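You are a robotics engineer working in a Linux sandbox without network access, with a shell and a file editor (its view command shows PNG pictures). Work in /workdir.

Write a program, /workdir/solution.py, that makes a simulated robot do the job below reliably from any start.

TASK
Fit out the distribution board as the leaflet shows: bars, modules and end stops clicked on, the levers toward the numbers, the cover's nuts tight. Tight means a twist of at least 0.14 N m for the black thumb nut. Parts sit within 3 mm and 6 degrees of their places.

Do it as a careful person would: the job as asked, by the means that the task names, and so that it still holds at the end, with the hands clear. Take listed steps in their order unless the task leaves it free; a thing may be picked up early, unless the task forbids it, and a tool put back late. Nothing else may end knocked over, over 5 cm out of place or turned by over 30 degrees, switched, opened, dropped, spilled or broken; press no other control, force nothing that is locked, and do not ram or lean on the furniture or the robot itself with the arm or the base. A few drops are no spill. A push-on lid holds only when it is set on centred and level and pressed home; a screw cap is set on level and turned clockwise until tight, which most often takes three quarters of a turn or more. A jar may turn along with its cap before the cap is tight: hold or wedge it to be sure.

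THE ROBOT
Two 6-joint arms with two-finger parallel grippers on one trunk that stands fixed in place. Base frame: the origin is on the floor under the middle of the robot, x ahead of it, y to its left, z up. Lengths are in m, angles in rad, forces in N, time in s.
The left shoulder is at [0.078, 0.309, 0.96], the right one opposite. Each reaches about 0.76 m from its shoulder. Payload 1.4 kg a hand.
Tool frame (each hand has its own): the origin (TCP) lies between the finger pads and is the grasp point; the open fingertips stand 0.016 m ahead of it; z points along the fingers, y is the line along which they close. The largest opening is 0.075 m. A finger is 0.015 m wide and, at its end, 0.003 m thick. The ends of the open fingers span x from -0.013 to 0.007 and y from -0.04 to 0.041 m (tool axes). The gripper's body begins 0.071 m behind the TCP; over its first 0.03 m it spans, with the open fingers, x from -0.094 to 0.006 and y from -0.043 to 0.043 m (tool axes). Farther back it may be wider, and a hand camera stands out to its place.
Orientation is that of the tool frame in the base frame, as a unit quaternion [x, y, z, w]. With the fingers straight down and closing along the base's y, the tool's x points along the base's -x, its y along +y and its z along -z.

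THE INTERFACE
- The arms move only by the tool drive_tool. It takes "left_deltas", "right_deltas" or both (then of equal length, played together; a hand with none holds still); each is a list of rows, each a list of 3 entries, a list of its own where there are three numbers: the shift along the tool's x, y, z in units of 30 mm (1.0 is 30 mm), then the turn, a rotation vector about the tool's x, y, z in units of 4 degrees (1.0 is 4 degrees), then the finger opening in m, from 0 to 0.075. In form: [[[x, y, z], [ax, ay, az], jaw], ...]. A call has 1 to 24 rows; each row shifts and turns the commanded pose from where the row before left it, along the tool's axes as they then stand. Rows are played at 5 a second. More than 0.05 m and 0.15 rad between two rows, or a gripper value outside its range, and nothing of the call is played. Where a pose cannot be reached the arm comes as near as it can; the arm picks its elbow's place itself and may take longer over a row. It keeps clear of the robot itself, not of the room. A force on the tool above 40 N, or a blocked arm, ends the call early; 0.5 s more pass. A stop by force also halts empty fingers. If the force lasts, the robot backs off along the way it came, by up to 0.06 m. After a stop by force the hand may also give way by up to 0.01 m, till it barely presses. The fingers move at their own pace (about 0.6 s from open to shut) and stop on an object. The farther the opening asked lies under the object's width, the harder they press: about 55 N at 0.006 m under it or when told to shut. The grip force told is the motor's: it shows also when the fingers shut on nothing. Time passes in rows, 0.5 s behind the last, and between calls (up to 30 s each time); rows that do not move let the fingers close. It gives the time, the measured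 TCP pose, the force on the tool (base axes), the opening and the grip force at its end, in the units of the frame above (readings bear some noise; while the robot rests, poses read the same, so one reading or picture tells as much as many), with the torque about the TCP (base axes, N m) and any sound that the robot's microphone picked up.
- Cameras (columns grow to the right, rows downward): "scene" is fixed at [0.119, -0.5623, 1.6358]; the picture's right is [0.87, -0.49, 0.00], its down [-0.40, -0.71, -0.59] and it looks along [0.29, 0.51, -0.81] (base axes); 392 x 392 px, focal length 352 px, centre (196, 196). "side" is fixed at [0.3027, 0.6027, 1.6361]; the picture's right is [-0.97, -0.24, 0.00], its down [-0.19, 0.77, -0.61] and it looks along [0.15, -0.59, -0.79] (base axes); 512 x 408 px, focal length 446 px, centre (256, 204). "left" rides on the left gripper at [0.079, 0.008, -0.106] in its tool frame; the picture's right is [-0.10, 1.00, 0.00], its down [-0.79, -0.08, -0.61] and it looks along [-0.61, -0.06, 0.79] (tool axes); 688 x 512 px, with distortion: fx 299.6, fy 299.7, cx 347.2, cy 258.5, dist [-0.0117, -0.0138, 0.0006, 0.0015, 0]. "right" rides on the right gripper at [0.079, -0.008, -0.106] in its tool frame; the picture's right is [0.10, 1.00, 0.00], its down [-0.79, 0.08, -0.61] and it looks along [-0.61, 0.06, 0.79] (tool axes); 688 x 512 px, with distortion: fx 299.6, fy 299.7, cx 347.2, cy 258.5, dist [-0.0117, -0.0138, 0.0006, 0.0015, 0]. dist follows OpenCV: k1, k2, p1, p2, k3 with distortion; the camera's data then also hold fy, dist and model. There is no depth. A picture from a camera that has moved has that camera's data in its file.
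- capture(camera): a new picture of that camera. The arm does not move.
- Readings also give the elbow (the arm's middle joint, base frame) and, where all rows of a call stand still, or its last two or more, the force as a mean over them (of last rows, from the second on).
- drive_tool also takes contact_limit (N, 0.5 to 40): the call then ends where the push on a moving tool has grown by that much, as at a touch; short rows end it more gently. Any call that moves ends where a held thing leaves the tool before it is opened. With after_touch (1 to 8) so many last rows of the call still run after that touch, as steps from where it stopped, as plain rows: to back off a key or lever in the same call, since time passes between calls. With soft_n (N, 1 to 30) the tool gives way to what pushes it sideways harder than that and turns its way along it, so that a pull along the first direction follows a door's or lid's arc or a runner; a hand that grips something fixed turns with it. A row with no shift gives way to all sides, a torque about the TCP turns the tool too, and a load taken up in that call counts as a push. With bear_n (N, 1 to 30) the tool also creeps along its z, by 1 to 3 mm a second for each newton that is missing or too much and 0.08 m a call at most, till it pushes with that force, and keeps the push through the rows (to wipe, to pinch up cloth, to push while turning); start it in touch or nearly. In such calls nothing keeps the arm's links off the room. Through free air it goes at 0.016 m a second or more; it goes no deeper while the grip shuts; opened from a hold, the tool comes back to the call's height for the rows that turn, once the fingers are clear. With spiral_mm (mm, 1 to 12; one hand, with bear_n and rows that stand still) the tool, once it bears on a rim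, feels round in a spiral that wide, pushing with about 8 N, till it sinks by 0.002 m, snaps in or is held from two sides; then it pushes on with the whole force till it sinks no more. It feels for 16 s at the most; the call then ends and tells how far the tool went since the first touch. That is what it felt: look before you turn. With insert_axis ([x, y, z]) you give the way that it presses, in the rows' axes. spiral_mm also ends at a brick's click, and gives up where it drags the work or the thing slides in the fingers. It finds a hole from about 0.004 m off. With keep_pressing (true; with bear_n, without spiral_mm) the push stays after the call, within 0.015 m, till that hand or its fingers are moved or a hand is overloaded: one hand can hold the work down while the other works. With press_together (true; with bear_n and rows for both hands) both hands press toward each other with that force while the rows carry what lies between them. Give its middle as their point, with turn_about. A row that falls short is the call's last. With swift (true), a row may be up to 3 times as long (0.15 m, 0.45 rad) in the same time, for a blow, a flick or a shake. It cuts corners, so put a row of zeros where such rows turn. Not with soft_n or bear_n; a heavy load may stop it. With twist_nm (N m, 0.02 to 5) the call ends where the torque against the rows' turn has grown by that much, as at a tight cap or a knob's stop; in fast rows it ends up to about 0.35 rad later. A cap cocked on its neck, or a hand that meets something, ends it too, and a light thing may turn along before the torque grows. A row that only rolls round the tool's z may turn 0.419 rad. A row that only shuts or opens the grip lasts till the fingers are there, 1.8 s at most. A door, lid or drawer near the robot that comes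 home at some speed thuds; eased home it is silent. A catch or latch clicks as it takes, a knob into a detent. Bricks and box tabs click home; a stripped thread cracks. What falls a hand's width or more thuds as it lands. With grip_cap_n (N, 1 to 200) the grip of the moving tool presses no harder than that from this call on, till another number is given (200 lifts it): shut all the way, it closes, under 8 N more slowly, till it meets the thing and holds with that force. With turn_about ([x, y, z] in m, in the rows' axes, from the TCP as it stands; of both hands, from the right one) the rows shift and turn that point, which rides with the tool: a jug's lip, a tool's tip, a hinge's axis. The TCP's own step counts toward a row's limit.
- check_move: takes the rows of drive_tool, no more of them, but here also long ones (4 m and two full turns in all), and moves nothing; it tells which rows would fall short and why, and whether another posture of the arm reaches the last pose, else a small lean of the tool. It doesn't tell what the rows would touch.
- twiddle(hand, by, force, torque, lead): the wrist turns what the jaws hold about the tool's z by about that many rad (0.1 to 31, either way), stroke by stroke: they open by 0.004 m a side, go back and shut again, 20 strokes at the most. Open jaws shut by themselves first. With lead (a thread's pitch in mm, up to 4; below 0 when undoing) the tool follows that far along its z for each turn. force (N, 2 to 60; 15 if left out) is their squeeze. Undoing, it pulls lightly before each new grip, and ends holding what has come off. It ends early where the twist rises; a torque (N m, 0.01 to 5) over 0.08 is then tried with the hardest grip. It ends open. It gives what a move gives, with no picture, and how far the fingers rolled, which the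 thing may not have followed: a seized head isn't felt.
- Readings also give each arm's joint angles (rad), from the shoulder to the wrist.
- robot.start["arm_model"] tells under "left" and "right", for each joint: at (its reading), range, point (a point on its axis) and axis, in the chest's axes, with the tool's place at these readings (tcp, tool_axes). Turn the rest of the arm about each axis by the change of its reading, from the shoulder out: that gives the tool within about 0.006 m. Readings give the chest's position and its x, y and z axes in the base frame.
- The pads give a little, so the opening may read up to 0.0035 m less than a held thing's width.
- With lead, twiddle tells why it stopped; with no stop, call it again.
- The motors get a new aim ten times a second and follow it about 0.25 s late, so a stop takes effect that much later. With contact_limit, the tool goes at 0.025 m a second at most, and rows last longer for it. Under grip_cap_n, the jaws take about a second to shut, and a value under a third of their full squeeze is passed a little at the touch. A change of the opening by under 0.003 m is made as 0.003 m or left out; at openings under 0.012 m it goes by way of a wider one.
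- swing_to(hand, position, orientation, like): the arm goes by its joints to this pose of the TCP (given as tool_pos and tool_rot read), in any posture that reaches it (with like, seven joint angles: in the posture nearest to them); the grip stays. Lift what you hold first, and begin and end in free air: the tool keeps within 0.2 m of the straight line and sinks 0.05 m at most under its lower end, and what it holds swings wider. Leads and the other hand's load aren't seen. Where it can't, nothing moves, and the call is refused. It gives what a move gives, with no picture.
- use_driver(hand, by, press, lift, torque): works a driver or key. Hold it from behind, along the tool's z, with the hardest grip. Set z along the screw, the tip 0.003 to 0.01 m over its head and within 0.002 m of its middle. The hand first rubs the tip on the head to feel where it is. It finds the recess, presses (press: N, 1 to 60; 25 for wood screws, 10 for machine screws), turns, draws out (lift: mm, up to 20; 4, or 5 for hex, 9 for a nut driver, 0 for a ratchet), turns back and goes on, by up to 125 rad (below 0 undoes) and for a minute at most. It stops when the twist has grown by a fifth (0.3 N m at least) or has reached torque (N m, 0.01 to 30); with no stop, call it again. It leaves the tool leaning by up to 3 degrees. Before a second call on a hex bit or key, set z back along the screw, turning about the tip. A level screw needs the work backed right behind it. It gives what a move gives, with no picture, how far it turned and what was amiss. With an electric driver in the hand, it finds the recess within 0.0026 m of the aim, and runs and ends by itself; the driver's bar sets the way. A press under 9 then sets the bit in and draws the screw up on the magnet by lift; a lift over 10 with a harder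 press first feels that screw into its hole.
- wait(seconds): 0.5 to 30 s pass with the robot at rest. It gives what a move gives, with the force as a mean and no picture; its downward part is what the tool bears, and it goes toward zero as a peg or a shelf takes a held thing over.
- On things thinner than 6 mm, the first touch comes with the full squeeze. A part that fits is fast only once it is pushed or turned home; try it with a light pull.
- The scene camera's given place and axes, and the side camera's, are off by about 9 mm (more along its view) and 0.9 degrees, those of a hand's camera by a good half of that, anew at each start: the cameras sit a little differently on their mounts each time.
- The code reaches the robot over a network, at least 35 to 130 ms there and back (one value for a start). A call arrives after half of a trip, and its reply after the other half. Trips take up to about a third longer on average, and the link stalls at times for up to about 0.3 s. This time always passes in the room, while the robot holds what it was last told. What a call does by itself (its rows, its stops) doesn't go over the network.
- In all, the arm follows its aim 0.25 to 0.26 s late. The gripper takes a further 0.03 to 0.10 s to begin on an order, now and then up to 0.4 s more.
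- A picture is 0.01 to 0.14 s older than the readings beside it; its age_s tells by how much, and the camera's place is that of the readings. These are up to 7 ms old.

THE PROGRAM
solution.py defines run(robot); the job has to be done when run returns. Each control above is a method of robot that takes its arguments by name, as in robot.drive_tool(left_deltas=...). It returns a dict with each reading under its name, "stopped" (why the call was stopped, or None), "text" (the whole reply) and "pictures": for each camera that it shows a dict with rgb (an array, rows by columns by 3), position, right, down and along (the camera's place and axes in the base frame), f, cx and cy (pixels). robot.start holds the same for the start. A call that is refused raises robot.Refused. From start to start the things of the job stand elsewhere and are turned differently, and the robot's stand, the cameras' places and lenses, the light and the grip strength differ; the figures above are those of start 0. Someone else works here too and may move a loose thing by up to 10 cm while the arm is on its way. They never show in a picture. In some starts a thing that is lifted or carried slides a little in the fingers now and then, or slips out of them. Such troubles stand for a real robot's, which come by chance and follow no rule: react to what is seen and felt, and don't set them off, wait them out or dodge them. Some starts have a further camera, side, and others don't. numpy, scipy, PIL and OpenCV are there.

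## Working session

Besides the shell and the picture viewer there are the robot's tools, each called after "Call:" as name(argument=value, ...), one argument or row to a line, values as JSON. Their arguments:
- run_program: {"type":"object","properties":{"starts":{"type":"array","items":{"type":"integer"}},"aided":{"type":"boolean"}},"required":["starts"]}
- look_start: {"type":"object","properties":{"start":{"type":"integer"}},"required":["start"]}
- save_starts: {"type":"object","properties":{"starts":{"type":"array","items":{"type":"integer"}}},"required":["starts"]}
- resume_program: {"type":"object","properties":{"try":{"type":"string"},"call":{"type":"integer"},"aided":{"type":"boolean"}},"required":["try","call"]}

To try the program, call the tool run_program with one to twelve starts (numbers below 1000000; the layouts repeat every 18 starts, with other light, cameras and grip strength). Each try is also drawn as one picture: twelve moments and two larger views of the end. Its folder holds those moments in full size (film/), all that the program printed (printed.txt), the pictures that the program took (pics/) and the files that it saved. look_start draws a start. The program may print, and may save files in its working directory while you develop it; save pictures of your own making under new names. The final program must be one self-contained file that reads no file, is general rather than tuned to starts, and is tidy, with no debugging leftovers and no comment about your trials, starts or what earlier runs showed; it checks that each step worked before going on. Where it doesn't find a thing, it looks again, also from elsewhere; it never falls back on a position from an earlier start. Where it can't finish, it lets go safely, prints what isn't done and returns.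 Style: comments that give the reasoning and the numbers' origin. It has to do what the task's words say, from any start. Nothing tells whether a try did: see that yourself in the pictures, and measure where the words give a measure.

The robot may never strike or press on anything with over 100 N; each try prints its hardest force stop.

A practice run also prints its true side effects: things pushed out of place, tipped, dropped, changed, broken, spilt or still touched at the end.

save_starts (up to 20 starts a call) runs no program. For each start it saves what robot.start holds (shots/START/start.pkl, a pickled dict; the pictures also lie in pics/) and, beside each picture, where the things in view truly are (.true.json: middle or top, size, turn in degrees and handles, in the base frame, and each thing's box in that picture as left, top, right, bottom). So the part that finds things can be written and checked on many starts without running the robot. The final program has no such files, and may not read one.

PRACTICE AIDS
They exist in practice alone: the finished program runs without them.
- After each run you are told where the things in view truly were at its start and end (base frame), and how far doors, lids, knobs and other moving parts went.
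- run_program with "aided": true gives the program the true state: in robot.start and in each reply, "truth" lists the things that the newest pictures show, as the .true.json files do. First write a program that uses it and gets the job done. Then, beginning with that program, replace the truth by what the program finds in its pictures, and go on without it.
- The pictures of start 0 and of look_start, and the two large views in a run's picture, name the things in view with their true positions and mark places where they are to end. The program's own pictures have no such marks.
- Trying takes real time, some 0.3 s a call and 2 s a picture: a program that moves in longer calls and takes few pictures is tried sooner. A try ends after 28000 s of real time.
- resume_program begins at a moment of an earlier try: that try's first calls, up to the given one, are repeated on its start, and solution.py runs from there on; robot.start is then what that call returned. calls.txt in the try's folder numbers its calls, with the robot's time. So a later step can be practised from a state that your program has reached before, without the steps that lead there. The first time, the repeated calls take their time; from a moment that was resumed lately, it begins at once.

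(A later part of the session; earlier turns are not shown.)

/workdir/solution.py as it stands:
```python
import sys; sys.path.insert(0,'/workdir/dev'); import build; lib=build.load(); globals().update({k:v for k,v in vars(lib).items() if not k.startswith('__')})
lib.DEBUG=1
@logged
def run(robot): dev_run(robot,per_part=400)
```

```bash
cd /workdir && sed -n 1660,2140p final/solution.py
```

```text
    for lean in (0, 3, -3, 6, -6, 10, -10, 15, -15, 22, -22):
        leant = twisted(T, np.concatenate([rise * Z, axis * lean * DEG]), pads)
        leant = shifted(leant, max(0.0, height - height_of(arm.bodies(leant))) * Z)
        if arm.calibration.motors(arm.side, leant)[1] > 0.06:
            return leant
    raise Trouble("the %s arm cannot rise there" % arm.name)


def above(arm, T, obstacles, clear=0.014):
    """The nearest pose over T in which hand and load are clear of everything."""
    rises = np.arange(0.02, 0.13, 0.01)
    return raised(arm, T, next((rise for rise in rises if gap(arm.bodies(shifted(T, rise * Z), arm.jaw), obstacles) > clear), 0.13))


def swing(arm, a, b):
    """Joint angles on the way from a to b, a row apart, beginning and ending gently."""
    stack = forward(arm.side, a + np.outer(np.linspace(0, 1, 9), b - a))
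    steps = np.array([twist_between(p, q) for p, q in zip(stack, stack[1:])])
    rows = 8 * max(np.linalg.norm(steps[:, :3], axis=1).max() / ROW_SHIFT, np.linalg.norm(steps[:, 3:], axis=1).max() / ROW_TURN)
    pace = np.concatenate([[0.5], np.ones(max(0, math.ceil(rows - 0.9))), [0.5]])
    return list(a + np.outer(np.cumsum(pace) / pace.sum(), b - a))


def route(arm, goal, obstacles, margin=0.012):
    """Joint angles for a way to the pose: up, across and down. It crosses higher than the tallest part (76 mm), so
    that a thing which somebody has moved is not hit either."""
    start, jaw = arm.tool(), max(arm.width, arm.jaw)
    least = min(gap(arm.bodies(T, jaw), obstacles, margin) for T in (start, goal)) - 2 * MM

    def free(path, growth):
        """The gap may be as small as at the two ends, but has to grow with the distance from them."""
        for T in (arm.calibration.tool(arm.side, q) for a, b in zip(path, path[1:]) for q in ((a + b) / 2, b)):
            away = min(norm(T[:3, 3] - end[:3, 3]) for end in (start, goal))
            if gap(arm.bodies(T, jaw), obstacles, margin) < min(margin, least + growth * away):
                return False
        return True

    path = swing(arm, arm.q, arm.motors(goal))
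    if len(path) <= 2 and free([arm.q] + path, 0):
        return path
    rng = np.random.default_rng(0)
    # If need be, the hand first backs off along its fingers, swings by a detour, or passes closer to things.
    for growth, detour, back, height in itertools.product((0.2, 0), (0, 0.15, 0.15, 0.3, 0.3, 0.45), (0, 0.04), (0.09, 0.12, 0.16, 0.21)):
        with contextlib.suppress(Trouble):
            ends = start @ pose(-back * Z), goal
            over = [raised(arm, T, height - low) if (low := height_of(arm.bodies(T))) < height else T for T in ends]
            up = [arm.q] + arm.line(ends[0], 0.02) * (back > 0) + arm.line(over[0], 0.02, ends[0]) * (over[0] is not ends[0])
            down = [arm.motors(over[1])] + arm.line(goal, 0.02, over[1]) * (over[1] is not goal)
            a, b = up[-1], down[0]
            via = np.clip((a + b) / 2 + detour * rng.normal(size=6) * (1, 1, 1, 1, 0.5, 0), LOWEST + 0.3, HIGHEST - 0.3)
            across = swing(arm, a, via) + swing(arm, via, b) if detour else swing(arm, a, b)
            if free([a] + across, growth) and free(up, 0) and free(down, 0):
                return up[1:] + across + down[1:]
    raise Trouble("no free way for the %s arm" % arm.name)


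# ---------------------------------------------------------------------------
# Ways to hold each kind of thing
# ---------------------------------------------------------------------------
def grips_of(kind, from_below):
    """Pairs of faces to grip: the axis across them, their distance, and where the pads may go, with a cost (mm)."""
    half = kind.shape.high[1] / MM
    if is_module(kind.shape):  # by its nose, by a shoulder, or by its flanks
        offsets = (-3, 0, 3) if half < 10 else (-9, 0, 9)
        return [(X, 45, [((0, y, 58), abs(y) * 0.01) for y in offsets]),
                (Z, 46, [((x, y, 23), 0.3) for x in (-36, 36) for y in offsets[::2]]),
                (Y, 2 * half, [((x, 0, z), 0.2) for x, z in ((0, 55), (-28, 33), (28, 33))])]
    if kind.shape is STOP:
        return [(X, 48, [((0, y, z), y * y * 0.01) for y in (-5, -3, 0, 3, 5) for z in (22, 30)]),
                (Z, 35, [((0, y, 22.5), 0.2 + y * y * 0.01) for y in (-5, -3, 3, 5)]), (Y, 10, [((0, 0, 28), 0.1)])]
    if kind.shape is ENTRY:
        return [(X, 14, [((0, y, 14), abs(y) * 0.02) for y in (-7, 0, 7)]),
                (Y, 32, [((x, 0, 14), 0.3 + abs(x) * 0.02) for x in (-3, 0, 3)]), (Z, 22, [((x, 0, 11), 0.3) for x in (-3, 3)])]
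    if kind.shape is NUT:
        places = [((0, 0, 10), 0.0), ((0, 0, 5) if from_below else (0, 0, 11.5), 0.1)]
        return [(rz(a * DEG) @ X, 22, places) for a in range(0, 180, 15)]
    if kind.shape is BUSBAR:
        return [(X, 6, [((0, y, 18), abs(y) * 0.01) for y in (-40, 0, 40)]),
                (Y, 17.6, [((x, y, z), 0.4 + abs(y) * 0.01) for x in (-5, 5) for y in (-40, 0, 40) for z in (19.5, 21.5)]),
                (Z, 20.4, [((x, y, 10.2), 0.4) for x in (-5, 5) for y in (-40, -35, 0, 35, 40)]),
                (Z, 12.4, [((x, y, 6.2), 0.5) for x in (-5, 5) for y in (-58, -22, -18, 18, 22, 58)])]
    if kind.shape is COVER:
        return [(X, 6.2, [((x, y, z), abs(y) * 0.02 + (z - 53) * 0.05) for x in (-56.3, 56.3) for y in (-15, 0, 15) for z in (53, 56)])]
    return [(X, 12, [((0, y, z), abs(y) * 0.01 + (z - 11) * 0.03) for y in (-24, -12, 0, 12, 24) for z in (11, 14)]),
            (Z, 22, [((x, y, 11), 0.1) for x in (-3, 3) for y in (-30, 0, 30)])]


class Grasps:
    """All grasps of a kind, as poses of the tool in the thing's frame: the hand swivels about the jaws' axis."""

    known = {}

    def __init__(self, kind, from_below):
        found, thing = [], [Body(kind.shape, np.eye(4))]
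        for axis, width, places in grips_of(kind, from_below):
            first = -Z if abs(axis[2]) < 0.5 else -Y
            for angle in np.arange(-170, 181, 10) * DEG:
                along = rot(axis * angle) @ first
                for place, cost in places if along[2] < 0.5 or from_below else ():
                    for y in (axis, -axis):
                        T = pose(np.array(place) * MM, frame(y, along)) @ pose(-PAD)
                        if clearance(hand_at(1, T, (width + 5) * MM), thing, 3 * MM) > 1.5 * MM:
                            found.append((T, width * MM, cost))
        self.T, self.width, self.cost = map(np.array, zip(*found))

    @classmethod
    def of(cls, kind, from_below):
        key = tuple(kind.shape.high[:2]) + (is_module(kind.shape), from_below)
        if key not in cls.known:
            cls.known[key] = cls(kind, from_below)
        return cls.known[key]


# ---------------------------------------------------------------------------
# Planning a thing's way to its seat. A thing may lie on its side, or where
# only one arm reaches, so it may have to be set down or handed over on the way.
# ---------------------------------------------------------------------------
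JAW_ROOM = 12 * MM  # how much wider than the thing the jaws are when they come and go
TIGHT_ROOM = 5 * MM  # the same in the board and wherever else there is little space
AMPLE_ROOM = 20 * MM  # and where there is plenty: far out, the hand comes down up to 5 mm off
SET_DOWN_COST, HAND_OVER_COST = 1.0, 1.2
MOST_DROP = 5 * MM
MEETING = np.array([0.38, 0.0, TABLE_Z + 0.2])  # where the hands meet: high enough to clear the board with either

# One move of a plan: what to do with which arm, the thing's pose then, the tool's pose in the thing's frame,
# the thing's width between the jaws, how much wider these are when open, and how they lean until they shut.
Step = namedtuple("Step", "verb arm T grasp width room lean")


def hand_spheres(tools, widths):
    """A few balls (centres, radii) round each of a stack of hands, for a quick test of two hands against each other."""
    finger = np.array([(0, 3, 10, 5), (-7, 4, -3, 11), (-12, 6, -20, 17), (-20, 10, -40, 24)])
    body = [(x, y, -75, 36) for x in (-20, -70) for y in (-20, 20)] + [(-44, 0, -130, 45), (-44, 0, -185, 50), (85, 0, -120, 38)]
    balls = np.vstack([finger, finger * (1, -1, 1, 1), body]) * MM
    centres = balls[:, :3] + widths[:, None, None] / 2 * np.outer([1] * 4 + [-1] * 4 + [0] * len(body), Y)
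    return np.einsum("nij,nkj->nki", tools[:, :3, :3], centres) + tools[:, None, :3, 3], balls[:, 3]


def lacking_height(hand):
    """How much higher a hand has to be for its fingertips and its body to stay above the table."""
    return max(0.0, 0.8 * MM - height_of(hand), 4 * MM - height_of(hand[2:]))


def leaning(angle):
    """A turn of the tool about its pads, toward one of the fingers."""
    return pose(PAD, rx(angle)) @ pose(-PAD)


class Planner:
    """Shortest chains over holds (an arm with a grasp). Reach is tested for all at once, room only where it matters."""

    def __init__(self, scene, thing, doubt=0.0, without=(), away_from=None):
        self.scene, self.thing, self.arms, self.away_from = scene, thing, scene.arms, away_from
        self.obstacles = [other for other in scene.others(thing) if other not in without]
        self.holder = next((arm for arm in self.arms if arm.held is thing), None)
        grasps = Grasps.of(thing.kind, not self.holder and bool(thing.T[2, 2] < -0.5))
        self.G, self.width, cost = grasps.T, grasps.width, grasps.cost
        if self.holder:
            self.G, self.width = np.vstack([self.G, [inv(self.holder.grip)]]), np.append(self.width, self.holder.holding)
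            cost = np.append(cost, 0.0)
        self.count = len(self.G)
        # After a failure some noise in the costs makes the next plan differ from the last.
        self.cost = np.tile(cost, 2) + doubt * np.random.default_rng().random(2 * self.count)
        if self.holder:
            self.cost[[self.count - 1, -1]] = np.inf

    def arm(self, hold):
        return self.arms[hold // self.count]

    def hand(self, hold, T, room=0.0, back=0.0):
        g = hold % self.count
        return hand_at(self.arm(hold).side, T @ self.G[g] @ pose(-back * Z), min(self.width[g] + room, WIDE_OPEN))

    def reach(self, T, care, way_out, chosen=None, lean=0.0):
        """The cost of each hold with the thing at each of a stack of poses. The hand has to get away by `way_out`
        too: straight up, or if that is negative back along its fingers. A tilted hand and a nearly straight elbow
        make for less exact work, which counts by `care`."""
        chosen = np.arange(self.count) if chosen is None else chosen
        tools = T[None] @ (self.G[chosen, None] @ leaning(lean))
        away = tools.copy()
        away[..., :3, 3] += way_out * (Z if way_out > 0 else tools[..., :3, 2])
        costs = np.full((2, self.count, len(T)), np.inf, np.float32)
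        for cost, arm in zip(costs, self.arms):
            room = np.minimum(*(arm.calibration.rough_motors(arm.side, poses_)[1] for poses_ in (tools, away)))
            tilt = np.arccos(np.clip(-tools[..., 2, 2], -1, 1))
            cost[chosen] = np.where(room > 0.1, care * tilt ** 2 + (4 + 14 * care) * np.maximum(0, 0.45 - room) ** 2, np.inf)
            for failed in (T for other, T in self.scene.letdowns if other is arm):
                cost[chosen] += 0.7 * np.exp(-np.square((tools - failed)[..., :3, :] * (2, 2, 2, 50)).sum((-2, -1)))
            if way_out < 0:  # each wrist stays on its own side, and above the things on the table
                wrist = tools[..., :3, 3] + tools[..., :3, :3] @ WRIST
                cost[chosen] += np.where((arm.side * (wrist[..., 1] - MEETING[1]) > 0.06) & (wrist[..., 2] > MEETING[2]), 0, np.inf)
        return costs.reshape(2 * self.count, len(T))

    def crowding(self, hold, hand, least):
        """A cost for the hand's nearness to other things; infinite under the least gap."""
        if lacking_height(hand) or gap(links_at(self.arm(hold).side, hand[2].T), self.obstacles, 6 * MM) < 5 * MM:
            return np.inf
        free = clearance(hand, self.obstacles, 10 * MM)
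        return np.inf if free < least else 0.5 * (1 - free / (10 * MM)) ** 2

    def passage(self, hold, tool, room, least):
        """The crowding of a hand that shuts or opens. Its broad fingers would pinch a thing that stands behind the one meant."""
        side, width = self.arm(hold).side, self.width[hold % self.count]
        cost = self.crowding(hold, hand_at(side, tool, width + room), least)
        return cost if cost == np.inf else max(cost, self.crowding(hold, hand_at(side, tool, width - 2 * MM), min(least, 2 * MM)))

    def access(self, hold, T, lean=0.0):
        """A cost for getting the open jaws round the thing, and how much room they can have."""
        g, side = hold % self.count, self.arm(hold).side
        tool, itself = T @ self.G[g] @ leaning(lean), [Body(self.thing.shape, T)]
        ways = [(JAW_ROOM, 2 if self.thing.flat else 0.8, 0.1 + abs(lean)), (TIGHT_ROOM, 0.8, 0.6 + abs(lean))]
        if self.thing.flat:  # jaws that lean leave less of a gap as seen from above, so they need the room most
            ways.insert(0, (AMPLE_ROOM, 2 if lean else 7, 0.0))
        # The arm is soft, so a fingertip that meets the base's floor some millimetres early just rests there.
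        for rise, (room, least, extra) in itertools.product((0,) if self.thing.flat else (1, 3), ways):
            higher = shifted(tool, rise * MM * Z)
            if not lean or clearance(hand_at(side, higher, self.width[g] + room), itself, 2 * MM) > min(least, 2) * MM / 2:
                cost = self.passage(hold, higher, room, least * MM)
                if cost < np.inf:
                    # A finger that comes down close by a module's nose may land on it.
                    cost += 1 - clearance(hand_at(side, tool, self.width[g] + AMPLE_ROOM), itself, 5 * MM) / (5 * MM)
                    return cost + extra + 0.4 * rise + 3 * self.hidden(hold, shifted(tool, 0.025 * Z), T) ** 2, room
        return np.inf, 0.0

    def hidden(self, hold, tool, T):
        """The share of the thing that others hide from the hand's camera."""
        camera, points = (tool @ self.arm(hold).mount)[:3, 3], self.thing.shape.points
        rays = apply(T, points[::max(1, len(points) // 20)]) - camera
        reach = np.linalg.norm(rays, axis=1)
        near = [other for other in self.obstacles if norm(other.middle() - camera) < other.shape.radius + reach.max()]
        return np.mean(cast(near, camera, rays / reach[:, None], TABLE)[0] < reach - 5 * MM)

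    def starts(self):
        """The cost of taking the thing from where it lies with each hold, and the manner: the lean and the jaws' room.

        The cover lies beyond the reach of an upright hand, but its thin rib lines up with leaning jaws as they shut.
        A thing that is propped up does not need jaws that slant just as it does, either.
        """
        if self.holder:
            return np.where(np.arange(2 * self.count) == (self.arms.index(self.holder) + 1) * self.count - 1, 0.0, np.inf), None
< truncated lines 241-256 >
..., -8) if is_bar(self.thing) else (0,)
        targets = np.array([seat @ turn @ pose(R=ry(lean * DEG)) for turn in self.thing.kind.same for lean in leans])
        cost = self.reach(targets, 1.2, 0.04) + np.tile(np.square(leans) / 25, len(self.thing.kind.same))
        if self.thing.shape is NUT:  # there has to be room to turn it
            cost += np.max([self.reach(targets @ pose(R=rz(angle * DEG)), 1.2, 0.01) for angle in (-30, 30)], 0)
        cost[cost > cost.min(1, keepdims=True) + 1] = np.inf
        for hold, k in zip(*np.nonzero(np.isfinite(cost))):
            # The jaws' pads give by a millimetre, so a finger that laps onto a neighbour's face would catch on it.
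            least = (0.3 if hold % self.count == self.count - 1 and self.holder else 1.5) * MM
            cost[hold, k] += self.crowding(hold, self.hand(hold, targets[k], -2 * MM), least) / 2
            if np.isfinite(cost[hold, k]):
                cost[hold, k] += self.crowding(hold, self.hand(hold, targets[k], TIGHT_ROOM), least - 1 * MM) / 2
        return cost.min(1), targets[cost.argmin(1)]

    def free_places(self):
        """Spots on the bare table that suit the left arm, the right arm or both, each with its distance to the nearest
        thing or to the table's edge."""
        scene = self.scene
        low, high = scene.table_low + 0.04, np.minimum(scene.table_high - 0.04, (0.2, 0.5))
        spots = np.mgrid[low[0]:high[0]:0.015, low[1]:high[1]:0.015].reshape(2, -1).T
        edge = np.minimum(spots - scene.table_low, scene.table_high - spots).min(1)
        spots = apply(scene.base.T, np.column_stack([spots, np.zeros(len(spots))]))
        outlines = [footprint(body) for body in self.obstacles]
        free = np.array([min(-cv2.pointPolygonTest(outline, (x, y), True) for outline in outlines) for x, y, _ in spots])
        free = np.minimum(free, 0.8 * edge)
        left, right = (np.linalg.norm((spots - shoulder(side))[:, :2], axis=1) for side in (1, -1))
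        usable, places = (free > 0.025) & (np.minimum(left, right) < 0.56), []
        if self.away_from:
            usable &= np.linalg.norm(spots - self.away_from.middle(), axis=1) > 0.22
        for distance in (np.maximum(left, right), left, right) * 8:
            if usable.any():
                k = np.where(usable, np.minimum(free, 0.07) - 0.4 * np.maximum(0, distance - 0.42), -1).argmax()
                places.append((spots[k], free[k]))
                usable &= np.linalg.norm(spots - spots[k], axis=1) > 0.04
        return places

    def set_downs(self):
        """Poses on the table, the cost of each hold at each, and how far the thing would drop because the fingertips
        meet the table first. Such a hold cannot take it up again."""
        kind, places, targets = self.thing.kind, self.free_places(), [None]
        costs, drops = [np.full((2 * self.count, 1), np.inf, np.float32)], [np.zeros((2 * self.count, 1), np.float32)]
        yaws = turns(2, np.arange(0, 360, 30) * DEG)
        for rest in kind.rests[kind.shape is BUSBAR:]:  # the busbar cannot stand on its pins
            drop = np.float32([lacking_height(self.hand(g, shifted(rest, TABLE_Z * Z), JAW_ROOM)) for g in range(self.count)])
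            above, drop = np.nonzero(drop < MOST_DROP)[0], np.tile(drop, 2)[:, None]
            for spot, free in places if len(above) else ():
                stack = poses(spot, yaws) @ rest
                stack = stack[[clearance([Body(kind.shape, T)], self.obstacles, 0.012) >= 0.012 for T in stack]]
                targets += list(stack)
                costs.append(self.reach(stack, 0.3, 0.04, above) + np.float32(3 * max(0, 0.07 - free)) + drop / MOST_DROP)
                drops.append(drop.repeat(len(stack), 1))
        return targets, np.hstack(costs), np.hstack(drops)

    def hand_overs(self):
        """For each pair of a left and a right grasp, the cost of holding the thing with both, and its pose then."""
        targets = poses(MEETING, Rotation.random(400, random_state=0).as_matrix()) @ pose(-self.thing.shape.middle)
        left, right = np.split(np.hstack([self.reach(part, 0.1, -0.04) for part in np.split(targets, 8)]), 2)
        centres, radii = hand_spheres(self.G, self.width + JAW_ROOM / 2)
        costs, best = np.full((self.count, self.count), np.inf, np.float32), np.zeros((self.count, self.count), int)
        for g in range(self.count):
            free = (cdist(centres[g], centres.reshape(-1, 3)).reshape(len(radii), self.count, -1) - radii).min(2)
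            free = (free - radii[:, None]).min(0)
            both = left[g] + right[free > 0]
            costs[g, free > 0] = both.min(1) + 0.3 * np.maximum(0, 1 - free[free > 0] / 0.015)
            best[g, free > 0] = both.argmin(1)
        return costs, best, targets

    def hands_fit(self, a, b):
        """Whether each of two hands can come and go along its fingers while the other holds the thing."""
        here = np.eye(4)
        return all(clearance(self.hand(moving, here, JAW_ROOM, back), self.hand(still, here), 5 * MM) > 4 * MM
                   and clearance(self.hand(moving, here, JAW_ROOM, back), [Body(self.thing.shape, here)], 3 * MM) > 2 * MM
                   for moving, still in ((a, b), (b, a)) for back in (0, 0.015, 0.035))

    def step(self, verb, hold, T, lean=0.0, room=JAW_ROOM):
        return Step(verb, self.arm(hold), T, self.G[hold % self.count], self.width[hold % self.count], room, lean)

    def plan(self, seat, park=False):
        """The cheapest steps to the seat, if there are any. To park the thing, they begin by setting it down."""
        (start, manners), n = self.starts(), self.count
        finish, seats = self.finishes(seat)
        if not (np.isfinite(start).any() and np.isfinite(finish).any()):
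            return []

        def picking(hold):
            return [] if self.holder else [self.step("pick", hold, self.thing.T, *manners[hold])]

        hold = (start + finish).argmin()
        if start[hold] + finish[hold] < start.min() + finish.min() + SET_DOWN_COST and not park:
            return picking(hold) + [self.step("fit", hold, seats[hold])]
        places, on_table, drops = self.set_downs()
        pairs, best, meetings = self.hand_overs()
        checked = set()
        for _ in range(600):
            # Costs after 0, 1, 2 and 3 changes of hold, with the way each was reached.
            levels, ways = [start], []
            for level in range(3):
                have = np.nonzero(np.isfinite(levels[-1]))[0]
                if not len(have) or (level == 2 and np.isfinite(levels[2] + finish).any()):
                    break
                put = levels[-1][have, None] + on_table[have]
                taken = np.where(drops > 0, np.float32(np.inf), on_table) + put.min(0) + np.float32(SET_DOWN_COST)
                given = np.vstack([pairs + levels[-1][n:], pairs.T + levels[-1][:n]]) + np.float32(HAND_OVER_COST)
                if park and level == 0:
                    given[:] = np.inf
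                place, giver = taken.argmin(1), given.argmin(1) + n * (np.arange(2 * n) < n)
                by_table = taken.min(1) <= given.min(1)
                ways.append((np.where(by_table, have[put.argmin(0)][place], giver), np.where(by_table, place, -1)))
                levels.append(np.minimum(taken.min(1), given.min(1)) + self.cost)
            totals = np.array(levels) + finish
            totals[:int(park)] = np.inf
            level, hold = np.unravel_index(totals.argmin(), totals.shape)
            total, steps, sound = totals[level, hold], [self.step("fit", hold, seats[hold])], True
            if not np.isfinite(total):
                break
            for before, place in ways[:level][::-1]:
                before, place = before[hold], place[hold]
                if place >= 0:
                    steps = [self.step("set down", before, places[place]), self.step("pick", hold, places[place])] + steps
                    for key in {(before, place), (hold, place)} - checked:
                        checked.add(key)
                        tool = shifted(places[place], 1.01 * drops[key] * Z) @ self.G[key[0] % n]
                        extra = self.passage(key[0], tool, JAW_ROOM, 5 * MM)
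                        on_table[key] += extra
                        sound &= extra < 0.05
                else:
                    pair = min(before, hold), max(before, hold) - n
                    steps = [self.step("offer", before, meetings[best[pair]]), self.step("take", hold, meetings[best[pair]])] + steps
                    if not self.hands_fit(before, hold):
                        pairs[pair], sound = np.inf, False
                hold = before
            if sound:
                return picking(hold) + steps
        return []

    def way_down(self):
        """Where no chain leads on: a step that takes the thing anyhow, or lays it on a free spot just as it hangs from
        an upright hand, so that it may fall over; or None."""
        arm = self.holder
        if not arm:
            start, manners = self.starts()
            return self.step("pick", start.argmin(), self.thing.T, *manners[start.argmin()]) if start.min() < np.inf else None
        for (spot, _), yaw in itertools.product(self.free_places(), np.arange(0, 360, 30) * DEG):
            tool = pose(spot, rz(yaw) @ DOWN)
            tool = shifted(tool, (1 * MM - height_of(arm.bodies(tool))) * Z)
            if (arm.calibration.motors(arm.side, shifted(tool, 0.04 * Z))[1] > 0.15
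                    and clearance(arm.bodies(tool, arm.holding + JAW_ROOM), self.obstacles) > 0.01):
                return Step("lay down", arm, tool @ arm.grip, inv(arm.grip), arm.holding, JAW_ROOM, 0.0)
        return None

    def slides(self):
        """Level shifts along which the thing meets nothing and stays on the table."""
        thing, scene, shifts = self.thing, self.scene, []
        lifted = Body(thing.shape, shifted(thing.T, (not thing.flat) * 2 * MM * Z))
        least = min(5 * MM, clearance([lifted], self.obstacles) - 0.5 * MM)
        for angle in np.arange(0, 360, 15) * DEG + heading(scene.base.T):
            for length in (0.01, *np.arange(0.02, 0.22, 0.02)):
                moved = Body(thing.shape, shifted(lifted.T, length * rz(angle) @ X))
                inside = [(apply(inv(scene.base.T), body.middle())[:2] - scene.table_low).min() for body in (thing, moved)]
                if clearance([moved], self.obstacles) < least or inside[1] < min(inside[0], 0.04):
                    break
                shifts.append(length * rz(angle) @ X)
        return shifts

    def finger_presses(self, arm, out):
        """Poses of the shut hand with a fingertip on the thing's top, the best first. Rolled on its side, the hand
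        can tilt farthest and so reach farthest, but beyond 45 degrees it is the finger's smooth back that touches."""
        thing, found = self.thing, []
        top = thing.middle() + Z * (1 - cast([thing], thing.middle() + Z, -Z[None], TABLE)[0][0])
        ring = [7 * MM * rz(a) @ X - 1 * MM * Z for a in np.arange(6)]
        points = [top - d * out for d in np.arange(1, 6) * 8 * MM]
        points = [top] + [point for point in points if thing.shape.depth(apply(inv(thing.T), point + ring)).max() < 0]
        tips = np.vstack([apply(finger.T, finger.shape.corners) for finger in fingers_at(FINGERS, np.eye(4), 0)])
        tips = tips[tips[:, 2] > 0.016]
        for swerve, tilt, roll in itertools.product(range(-30, 31, 15), range(0, 71, 5), range(-90, 91, 45)):
            R = rz(math.atan2(out[1], out[0]) + swerve * DEG) @ ry(-tilt * DEG) @ rz(math.pi + roll * DEG) @ DOWN
            lowest = tips[tips @ R[2] < (tips @ R[2]).min() + 0.1 * MM].mean(0)
            for point in points:
                T = pose(point - R @ lowest, R)
                room = arm.calibration.rough_motors(arm.side, T)[1]
                if room > 0.1:
                    found.append((0.3 * (tilt * DEG) ** 2 + (tilt > 45) + 4 * max(0, 0.45 - room) ** 2 + 10 * norm(point - top), T))
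        return [T for _, T in sorted(found, key=lambda entry: entry[0])]

    def drag(self, steady=0.6):
        """A step that draws the thing, with a fingertip pressed on its top, to where a hand can take it, or failing
        that a good way nearer; or None. Lest it tip, its foot has to reach `steady` times its height ahead."""
        thing = self.thing
        arm = min(self.arms, key=lambda arm: norm(thing.middle() - shoulder(arm.side)))
        out = (thing.middle() - shoulder(arm.side)) * (1, 1, 0)
        height, foot = apply(thing.T, thing.shape.corners)[:, 2].max() - TABLE_Z, footprint(thing)
        shifts = [shift for shift in (self.slides() if height < 0.04 else [])
                  if cv2.pointPolygonTest(foot, (thing.middle() + steady * height * unit(shift))[:2].tolist(), False) > 0]
        above = [g for g in range(self.count) if not lacking_height(self.hand(g, thing.T, JAW_ROOM))]
        if not (shifts and above):
            return None

        def free(T):
            hand = hand_at(arm.side, T, 0) + links_at(arm.side, T)
            return (arm.calibration.rough_motors(arm.side, T)[1] > 0.1 and gap(hand[2:], self.obstacles, 7 * MM) > 6 * MM
                    and clearance(hand[:2], self.obstacles, 4 * MM) > 3 * MM)

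        presses = list(itertools.islice(filter(free, self.finger_presses(arm, unit(out))), 40))
        ends = np.array([shifted(thing.T, shift) for shift in shifts])
        picks = self.cost[:, None] + self.reach(ends, 0.3, 0.04, np.array(above))
        options = []
        for shift, end, cost in zip(shifts, ends, picks.T):
            holds = [hold for hold in np.argsort(cost)[:10 if thing.flat else 60] if np.isfinite(cost[hold])]
            worth = min((cost[hold] + self.access(hold, end)[0] for hold in holds), default=np.inf)
            if worth < np.inf or norm(out + shift) < norm(out) - 0.03 and norm(out) > 0.56:
                options.append((min(worth, 10 * norm(out + shift)) + 3 * norm(shift), shift, end))
        for _, shift, end in sorted(options, key=lambda entry: entry[0]):
            for T in presses:
                if all(free(shifted(T, share * shift)) for share in np.arange(1, 0, -0.02 / norm(shift))):
                    return Step("drag", arm, end, inv(thing.T) @ T, 0.0, 0.0, 0.0)
        return None


def blocker_of(scene, thing, or_drag):
    """The loose thing that most keeps the hands from taking another, or with `or_drag` from even dragging it; or None."""
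    side = 1 if thing.middle()[1] > 0 else -1
    way = thing.middle() + 0.07 * unit((shoulder(side) - thing.middle()) * (1, 1, 0))
    near = [other for other in scene.things if other is not thing and not other.fitted and other.shape is not COVER
            and norm(other.middle() - way) < 0.17]
    near.sort(key=lambda other: norm(other.middle() - way))
    for without in [[other] for other in near] + [near[:count] for count in range(2, len(near) + 1)]:
```

```bash
cd /workdir && sed -n 2140,2590p final/solution.py
```

```text
    for without in [[other] for other in near] + [near[:count] for count in range(2, len(near) + 1)]:
        planner = Planner(scene, thing, without=without)
        if np.isfinite(planner.starts()[0]).any() or or_drag and planner.drag():
            return min(without, key=lambda other: norm(other.middle() - shoulder(side)))
    return None


# The leaflet's steps in their order: what goes where (mm, in the board's frame).
SEATS = ([("blue bar", (61, 62, 14)), ("green bar", (61, -62, 14)), ("cable entry", (-78, 60, FLOOR)), ("cable entry", (-78, -60, FLOOR)),
          ("main switch", (0, 90, FOOT)), ("leakage breaker", (0, 54, FOOT))]
         + [(band + " breaker", (0, 27 - 18 * k, FOOT)) for k, band in enumerate(BANDS[2:])]
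         + [("blank module", (0, -99, FOOT)), ("end stop", (0, 113, FOOT)), ("end stop", (0, -113, FOOT)),
            ("busbar", (-36.5, -27, FOOT + 46 - 7.4)), ("cover", (0, 0, POST_TOP - 40)),
            ("thumb nut", (0, STUD_Y, POST_TOP + 3 + THREAD)), ("thumb nut", (0, -STUD_Y, POST_TOP + 3 + THREAD))])


def seat_of(scene, place):
    return scene.base.T @ pose(np.array(place) * MM)


# ---------------------------------------------------------------------------
# Taking, moving and setting down
# ---------------------------------------------------------------------------
HOME = np.array([-0.5, 0.1, 1.68, 1.35, 1.58, -0.3])  # beside the table, out of the other arm's way
# Joint angles, the same for both arms, from which the hands' cameras see the whole table from several sides.
SURVEY = np.array([(0.06, 0.34, 1.5, 1.37, 1.42, 0.03), (0.18, 0.58, 1.33, 1.1, 2.0, -1.75), (0.55, 0.41, 1.66, 0.84, 2.26, -1.88),
                   (0.38, 0.45, 1.45, 1.25, 1.6, 0.6), (0.08, 0.72, 1.19, 1.26, 0.9, 1.82), (-0.31, 0.68, 1.44, 0.73, 0.97, 1.93)])
SQUEEZE = 10 * MM  # the jaws are told so much under a thing's width; from 6 mm on that gives the full grip


def look(scene, arm):
    """A new picture, which corrects the arm's calibration and tells how its load sits."""
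    view = scene.view(arm)
    scene.anchor(view)
    if arm.held:
        scene.locate_held(view)
    return view


def obstacles_for(scene, arm):
    return scene.others(arm.held) + arm.other.bodies()


def travel(scene, arm, T):
    if arm.adrift or arm.played > 400:
        arm.regain_track()
    arm.follow(route(arm, T, obstacles_for(scene, arm)))


def hover(scene, arm, T):
    """Go to where the hand is just clear above the pose T, and look."""
    go_home(scene, arm.other)
    travel(scene, arm, above(arm, T, obstacles_for(scene, arm)))
    return look(scene, arm)


def go_home(scene, arm):
    if norm(arm.q - HOME) > 0.15:
        travel(scene, arm, scene.calibration.tool(arm.side, HOME))


def rise(scene, arm):
    """Go straight up until hand and load are clear."""
    arm.follow(arm.line(above(arm, arm.tool(), obstacles_for(scene, arm)), 8 * MM))


def descend(arm, T, careful=False):
    """Come straight down to a pose, after moving over it."""
    over = raised(arm, T, max(0.0, apply(arm.tool(), PAD)[2] - apply(T, PAD)[2]))
    if careful:
        arm.settle(over, 0.8 * MM, tries=3)
    arm.follow(arm.line(over, 8 * MM) * (not careful) + arm.line(T, 8 * MM, over), free=False)


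def differ(A, B, shift, turn):
    """Whether two poses are more than so many mm or degrees apart."""
    way = twist_between(A, B)
    return norm(way[:3]) > shift * MM or norm(way[3:]) > turn * DEG


def find_again(scene, view, thing, doubt=3.0):
    """Measure a thing from close by. Gives whether it is still near enough to where the plan had it."""
    before = thing.T
    if colour_match(view, thing, scene.others(thing))[1] < 0.2:  # it is hidden from here
        return True
    if scene.locate(view, thing, doubt, 1.3 * doubt) < (0.9 if doubt > 2 else 0.45) and scene.locate(view, thing, 10, 15) < 1.25:
        scene.forget(thing)
        raise Trouble("the %s is not where it was" % thing.kind.name)
    return not differ(before, thing.T, 6, 7)


def grip(arm, thing, step):
    """Shut the jaws. Gives whether they hold something of the right width; the pads give by up to 3.5 mm."""
    arm.set_jaw(max(0.0, step.width - SQUEEZE))
    if not -4 * MM < arm.width - step.width < 3 * MM:
        arm.set_jaw(step.width + step.room)
        return False
    # The flat jaws have turned the thing square to them and pushed it to their middle.
    held = inv(arm.tool()) @ thing.T
    across, pads = held[:3, :3] @ step.grasp[:3, 1], apply(held @ step.grasp, PAD)
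    turn = unit(cross(across, Y)) * math.acos(min(1.0, across[1]))
    arm.held, arm.grip = thing, twisted(held, np.concatenate([-pads[1] * Y, turn]), pads)
    arm.first_grip, arm.grip_doubt = arm.grip, 2.5 if step.lean else 0.8 if thing.flat else 1.5
    arm.holding, arm.closed, thing.flat = step.width, arm.width, False
    return True


def let_go(arm, room):
    arm.held = None
    arm.set_jaw(arm.holding + room)


def pick(scene, thing, step, *_):
    arm, grasp = step.arm, step.grasp @ leaning(step.lean)
    arm.jaw = min(step.width + step.room, WIDE_OPEN)
    if not find_again(scene, hover(scene, arm, thing.T @ grasp), thing):
        return
    descend(arm, thing.T @ grasp, step.room < AMPLE_ROOM or step.lean or not thing.flat)
    if not find_again(scene, look(scene, arm), thing, 1.5):
        rise(scene, arm)
        return
    T = thing.T @ grasp
    arm.settle(T, 1.2 * MM, tries=5, height=0.7)
    miss = apply(arm.tool(), PAD) - apply(T, PAD)
    if miss[2] > 4.5 * MM or norm(miss) > 7 * MM:
        raise Trouble("the fingers do not get round the %s" % thing.kind.name)
    # For a flat thing the fingertips are let rest on the table, so that they get all of its height.
    if height_of(hand_at(arm.side, T, arm.jaw)) < 2.5 * MM:
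        arm.follow([arm.motors(shifted(T, -1.5 * MM * Z))], free=False)
    if not grip(arm, thing, step):
        raise Trouble("the jaws have missed the %s" % thing.kind.name)
    rise(scene, arm)
    look(scene, arm)


def set_down(scene, thing, step, *_):
    arm = step.arm
    hover(scene, arm, step.T @ inv(arm.grip))
    T = step.T @ inv(arm.grip)
    descend(arm, shifted(T, (lacking_height(hand_at(arm.side, T, arm.width)) - 2.5 * MM) * Z))
    if thing.middle()[2] - apply(step.T, thing.shape.middle)[2] > MOST_DROP + 6 * MM:
        raise Trouble("the %s does not get down to the table" % thing.kind.name)
    let_go(arm, step.room)
    thing.T, thing.flat = step.T, True
    rise(scene, arm)
    find_again(scene, look(scene, arm), thing)


def lay_down(scene, thing, step):
    """Lower a thing to the table however it hangs in the hand, and leave it to be looked for anew."""
    arm, T = step.arm, step.T @ step.grasp
    hover(scene, arm, T)
    descend(arm, shifted(T, -3 * MM * Z))
    let_go(arm, step.room)
    scene.forget(thing)
    rise(scene, arm)


def hand_over(scene, thing, offer, take, *_):
    giver, taker = offer.arm, take.arm
    go_home(scene, taker)
    travel(scene, giver, offer.T @ offer.grasp)
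    look(scene, giver)
    if differ(inv(offer.grasp), giver.grip, 4, 6):
        return
    taker.jaw = min(take.width + take.room, WIDE_OPEN)
    travel(scene, taker, thing.T @ take.grasp @ pose(-0.04 * Z))
    # The two arms' calibrations may disagree by some millimetres, so the taker goes by its own pictures.
    for back, doubt in ((0.018, 4.0), (0.0, 1.5)):
        view = look(scene, taker)
        if scene.locate(view, thing, doubt, 0.6 * doubt) < 1.0 and back:
            scene.locate_offered(view)
            if differ(inv(offer.grasp), giver.grip, 6, 6):
                return
        T = thing.T @ take.grasp
        start = T @ pose(apply(inv(T), taker.tool()[:3, 3])[2] * Z)
        taker.follow(taker.line(start, 8 * MM) + taker.line(T @ pose(-back * Z), 8 * MM, start))
    taker.settle(T, 1.2 * MM, tries=3, height=1.0)
    taken = grip(taker, thing, take)
    leaver = giver if taken else taker
    if taken:
        let_go(giver, offer.room)
    leaver.follow(leaver.line(leaver.tool() @ pose(-0.04 * Z), 10 * MM))
    go_home(scene, leaver)
    if not taken:
        raise Trouble("the %s hand has missed the %s" % (taker.name, thing.kind.name))
    look(scene, taker)


def drag(scene, thing, step, *_):
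    """Draw a thing along with a fingertip pressed on it: rubber holds better on the thing than that does on wood."""
    arm, shift = step.arm, step.T[:3, 3] - thing.T[:3, 3]
    arm.jaw = 0.0
    if not find_again(scene, hover(scene, arm, thing.T @ step.grasp), thing):
        return
    T = thing.T @ step.grasp
    descend(arm, T, True)
    force = 6 * (0.4 * unit(shift) - Z)
    path = arm.line(shifted(T, 1.1 * shift), 6 * MM, T)  # the thing lags by about a tenth
    commands = arm.lead([arm.q] * 2 + path + path[-1:] * 2)
    play({arm: [q + share * arm.push(q, force, FINGERTIP) for q, share in zip(commands, [0.5] + [1] * (len(path) + 1) + [0.5, 0])]})
    thing.T = step.T
    rise(scene, arm)
    view = look(scene, arm)
    scene.locate(view, thing, 10, 15)
    find_again(scene, view, thing)


# ---------------------------------------------------------------------------
# Fitting
# ---------------------------------------------------------------------------
# How far over its seat a part first meets its counterpart and how far down it is led before it is pressed (mm), how
# hard it is pressed (N), and whether it clicks. The rail's clips take at about 14 N, those of the bars at about 21 N.
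Fitting = namedtuple("Fitting", "depth lowest force clicks")
ASIDE = 4 * MM  # so far from its neighbour a part comes down, to be led against that only just over the rail
LEAN = 3.5  # N, against that neighbour


def fitting_of(thing):
    others = {ENTRY: Fitting(22, -2, 8, False), BUSBAR: Fitting(7.4, -2, 12, False), COVER: Fitting(14, -2, 8, False),
              NUT: Fitting(4, 1.5, 5, False)}
    return Fitting(5.5, -2, 24, True) if is_bar(thing) else others.get(thing.shape, Fitting(5, -2, 22, True))


def free_side(scene, seat):
    """The direction along the rail from the part next to a seat to that seat; zero if it has no neighbour."""
    ways = [seat[:3, 3] - other.T[:3, 3] for other in scene.things if other.fitted]
    return next((unit(way) for way in ways if abs(way[2]) < 1 * MM and norm(way) < 0.04), np.zeros(3))


def press(arm, force, point, lean=np.zeros(3)):
    """Push down with a point of the tool and ease off again. A lean to the side comes first, while there is little friction."""
    shares = [(share, 1) for share in (0.05, 0.1) * bool(lean.any()) + (0.2, 0.4, 0.6, 0.8, 1, 1, 1)]
    shares += [(0.6, 0.6), (0.3, 0.3), (0.1, 0)]
    more = np.array([arm.push(arm.q, -force * Z, point), arm.push(arm.q, lean, point)])
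    arm.lag.fade(len(shares), 0)
    try:
        play({arm: [arm.lag.command(arm.q, np.zeros(6)) + share @ more for share in shares]})
    except Trouble:  # the joints' friction adds to the force reading and may set off the robot's stop
        if arm.has_lost():
            raise


def grip_anew(arm, shift):
    """Let a part that is down on the rail stand up by itself, and take it again with the hand shifted."""
    thing = arm.held
    let_go(arm, TIGHT_ROOM)
    arm.settle(shifted(arm.tool(), shift), 1 * MM, tries=3)
    arm.set_jaw(max(0.0, arm.holding - SQUEEZE))
    arm.held, arm.grip, arm.grip_doubt = thing, inv(arm.tool()) @ thing.T, 2.5
    arm.first_grip, arm.closed = arm.grip, max(arm.width, arm.holding - 4 * MM)


def press_home(scene, arm, thing):
    """Press on the top of a part that lies in its seat with the shut fingertips, until it clicks."""
    arm.set_jaw(0.0)
    T = shifted(arm.tool(), apply(thing.T, thing.shape.high[2] * Z) - apply(arm.tool(), FINGERTIP))
    descend(arm, shifted(T, 5 * MM * Z), True)
    arm.settle(shifted(T, 5 * MM * Z), 1 * MM, FINGERTIP, 4)
    arm.follow(arm.line(shifted(T, -2 * MM * Z), 4 * MM), free=False)
    for force in (24, 28):
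        if not arm.clicked:
            press(arm, force, FINGERTIP)
    rise(scene, arm)


class Search:
    """Where the way in may truly lie, as chances on a grid round the seat (mm). The camera tells distances worst, so
    the doubt is longest along its view. Each try that fails rules out its surroundings."""

    CELL, CATCH = 0.25, 1.2  # the parts find their way from so far off

    def __init__(self, ray):
        self.places = np.moveaxis(np.mgrid[-24:25, -24:25], 0, -1) * self.CELL
        level = unit(ray[:2])
        along, across = self.places @ level, self.places @ (level[1], -level[0])
        self.chance = np.exp(-0.5 * ((along / (0.8 + 1.2 * norm(unit(ray)[:2]))) ** 2 + across ** 2))
        self.heights, self.felt = along * ray[2] / max(norm(ray[:2]), 0.5 * abs(ray[2])), []

    def aim(self):
        chance = self.chance
        if self.felt:  # a part that meets the rim early is farther from the camera than it seemed
            chance = chance * np.exp(-0.5 * ((self.heights - np.median(self.felt)) / 1.2) ** 2)
        best = cv2.GaussianBlur(chance, (0, 0), 0.8 / self.CELL).argmax()
        return np.append(self.places.reshape(-1, 2)[best], 0) * MM

    def tried(self, place, early):
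        self.chance *= 1 - 0.8 * np.exp(-(np.linalg.norm(self.places - place, axis=2) / self.CATCH) ** 4)
        self.felt += [early] if -1.5 < early < 4 else []


def rests_in(scene, arm, thing, seat, outlooks):
    """Whether a part is seen in its seat. If the hand's shadow hides it, the hand goes to some other outlooks."""
    for q in [None, *outlooks]:
        if q is not None:
            travel(scene, arm, scene.calibration.tool(arm.side, q))
        thing.T = seat
        score = scene.locate(look(scene, arm), thing, 2, 2)
        if score > 0.9:
            return not differ(seat, thing.T, 3, 180 if thing.shape is NUT else 6)
    return False


def fit_in(scene, thing, step, *_):
    arm, seat, how, free = step.arm, step.T, fitting_of(thing), free_side(scene, step.T)

    def tool_at(offset, height):
        return shifted(seat, offset + height * MM * Z) @ inv(arm.grip)

    def miss():
        return (thing.T[:3, 3] - seat[:3, 3]) / MM

    # What has clicked on cannot be taken off again, so this is the time to make sure of its colour and its way round.
    if scene.reconsider([hover(scene, arm, tool_at(ASIDE * free, 0))], thing, 0.15):
        arm.grip = arm.first_grip = inv(arm.tool()) @ thing.T
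        return
    if differ(inv(step.grasp), arm.grip, 2.5, 4):
        return
    descend(arm, tool_at(ASIDE * free, how.depth + 5), True)
    search, arm.clicked = Search(thing.middle() - (arm.tool() @ arm.mount)[:3, 3]), False
    drift, silent, rims, down = np.zeros(3), 0, [], 1.8  # a part that reads less than `down` over its seat is in it
    for attempt in range(12):
        if attempt % (2 if how.clicks else 3) == 0:
            look(scene, arm)
            if differ(inv(step.grasp), arm.grip, 4, 8):
                rise(scene, arm)
                return
        aim, foot = search.aim(), arm.grip[:3, 3]
        over = tool_at(aim - drift + 0.25 * ASIDE * free, how.depth + 3)
        if arm.settle(over, (0.9 if how.clicks else 0.6) * MM, foot, 4) > 5 * MM:
            raise Trouble("something is in the way of the %s" % thing.kind.name)
        # A part on the rail is led against its neighbour and leant on that while it is pressed: that is its place.
        arm.follow(arm.line(tool_at(aim - drift - 0.6 * ASIDE * free, how.lowest), 4 * MM, over), free=False)
        search.tried(miss()[:2], miss()[2] - how.depth)
        # Sticking joints bend the way down much the same each time, so the next try allows for that.
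        off = (np.diag((1, 1, 0)) - np.outer(free, free)) @ (miss() * MM - aim)
        drift = np.clip(drift + 0.55 * off, -4 * MM, 4 * MM)
        if miss()[2] < (7 if not how.clicks else down if norm(off) > 2.8 * MM else np.inf):
            press(arm, how.force, foot, -LEAN * free)
            if how.clicks and not is_bar(thing) and not arm.clicked and miss()[2] < down:
                silent += 1
                if silent % 3 == 0:  # it may sit askew in the hand, or the fingertips may touch its neighbour before it does
                    grip_anew(arm, 2 * MM * free)
                press(arm, how.force + 6, arm.grip[:3, 3], -LEAN * free)
            if arm.clicked or (is_bar(thing) or not how.clicks) and miss()[2] < down and norm(miss()[:2]) < 4:
                break
            if miss()[2] > down and norm(miss()[:2]) < 3.5:  # the rim tells how far off the heights are
                rims.append(miss()[2] - how.depth)
                down = np.clip(np.median(rims) + 2, 1.8, 4)
        arm.follow(arm.line(over, 6 * MM))
    else:
        raise Trouble("the %s does not go in" % thing.kind.name)
    if thing.shape is NUT:
        catch_thread(arm, thing)
    thing.T = seat = pose(seat[:3, 3], rz(heading(seat)))
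    # A click says that a part is home, whatever befalls the hand as it leaves. The others have to be seen there.
    try:
        let_go(arm, TIGHT_ROOM)
        rise(scene, arm)
    finally:
        thing.fitted = how.clicks and arm.clicked
    if not thing.fitted and rests_in(scene, arm, thing, seat, () if how.clicks else SURVEY[[3, 0]]):
        if is_bar(thing):  # it may be down on its pegs and still click only once it is let go
            press_home(scene, arm, Body(thing.shape, seat))
        if arm.clicked or not how.clicks:
            thing.T, thing.fitted = seat, True


ACTIONS = {"pick": pick, "set down": set_down, "lay down": lay_down, "offer": hand_over, "drag": drag, "fit": fit_in}


# ---------------------------------------------------------------------------
# Tightening the nuts. An upright hand hardly reaches the studs, so the hand
# may be tilted and then circles the nut.
# ---------------------------------------------------------------------------
NUT_WIDTH, NUT_ROOM = 22 * MM, 10 * MM
TURN_STEP = 7.2 * DEG
NUT_GRIP = 55  # N; the pads then slip round the nut at about 0.5 N m, which spares the thread
TIGHT = 0.22  # N m; a margin on the 0.14 asked for


def catch_thread(arm, nut):
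    """Turn a nut a little before it is let go, so that the fingers cannot lift it off again."""
    tools = [twisted(arm.tool(), np.concatenate([np.zeros(3), -k * TURN_STEP * Z]), nut.middle()) for k in range(1, 4)]
    with contextlib.suppress(Trouble):
        arm.follow([arm.motors(T) for T in tools], free=False)


def best_stroke(scene, nut, doubt):
    """An arm and its poses, in the nut's frame, for a long clockwise stroke with the hand as upright as it can be."""
    angles, options, obstacles = -np.arange(round(2 * math.pi / TURN_STEP)) * TURN_STEP, [], scene.others(nut)
    for tilt in np.arange(-50, 51, 10) * DEG:
        # A corner of a tilted fingertip comes lower, so such a hand grips higher.
        grasps = poses((10 + 2 * abs(tilt)) * MM * Z, turns(2, angles) @ ry(tilt) @ DOWN) @ pose(MM * X - PAD)
        tools = shifted(nut.T, (seat_of(scene, (0, 0, POST_TOP + 3))[2, 3] - nut.T[2, 3]) * Z) @ grasps
        for arm in scene.arms:
            room = arm.calibration.rough_motors(arm.side, tools)[1]
            good = [free > 0.15 and clearance(hand_at(arm.side, T, NUT_WIDTH + NUT_ROOM), obstacles, 2 * MM) > 1.5 * MM
                    for T, free in zip(tools, room)]
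            for first, count in itertools.product(range(len(angles)), range(5, 24, 2)):
                part = np.arange(first, first + count + 1) % len(angles)
                if all(good[k] for k in part):
                    cost = 13 / count + abs(tilt) + 6 * max(0, 0.45 - room[part].min()) ** 2 + doubt * np.random.random()
                    options.append((cost, arm, grasps[part]))
    if not options:
        raise Trouble("no hand can turn the nut")
    return min(options, key=lambda entry: entry[0])[1:]


def turn_once(arm, nut, stroke):
    """Grip the nut, turn it and let go. Gives whether it resisted, and how far it was turned."""
    path = [arm.motors(nut.T @ grasp) for grasp in stroke]
    if arm.settle(nut.T @ stroke[0], 1.5 * MM, tries=4, height=0.7) > 4 * MM:
        raise Trouble("the fingers do not get round the nut")
    try:
        arm.set_jaw(NUT_WIDTH - SQUEEZE, grip_cap_n=NUT_GRIP)
        if abs(arm.width - NUT_WIDTH) > 4 * MM:
            raise Trouble("the jaws have missed the nut")
        stopped = arm.follow(path[1:], free=False, twist_nm=TIGHT)["stopped"]
        reached = np.linalg.norm(path - arm.q, axis=1).argmin()
    finally:
        arm.set_jaw(NUT_WIDTH + NUT_ROOM, grip_cap_n=200)
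    if arm.adrift:
        arm.regain_track()
    arm.follow(path[:max(reached, 1)][::-1])
    return "torque" in (stopped or ""), reached * TURN_STEP


def tighten(scene, nut, doubt):
    """Turn a nut down stroke by stroke until it stands firm."""
    arm, stroke = best_stroke(scene, nut, doubt)
    down = seat_of(scene, (0, 0, POST_TOP + 3))[2, 3]
    arm.jaw = NUT_WIDTH + NUT_ROOM
    hover(scene, arm, nut.T @ stroke[0])
    descend(arm, nut.T @ stroke[0], True)
    firm, strokes_left = 0, 2 * math.pi * (THREAD / PITCH + 3) / (TURN_STEP * (len(stroke) - 1))
    # Friction in the joints can pass for resistance once, so it has to be felt again, and more often while the count
    # of turns says that the nut is not yet down.
    while firm < (2 if nut.T[2, 3] < down + 0.3 * MM else 4):
        if strokes_left < 0:
            raise Trouble("the nut does not get tight")
        resisted, angle = turn_once(arm, nut, stroke)
        firm, strokes_left = (firm + 1) * resisted, strokes_left - 1
        nut.T = shifted(nut.T, -min(angle / (2 * math.pi) * PITCH * MM, nut.T[2, 3] - down) * Z)
    rise(scene, arm)
    seen = Thing(nut.kind, shifted(nut.T, (down - nut.T[2, 3]) * Z))
    found = fit(look(scene, arm), [seen], scene.others(nut), TABLE, seen.middle(), spread((0.7, 0.7, 3), 0.5))
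    if found.twist[2] > 3 * MM:  # one picture tells its height to about 1.5 mm
        nut.T = shifted(seen.T, found.twist[2] * Z)
        raise Trouble("the nut is not down on the cover")
    nut.T = seen.T
```

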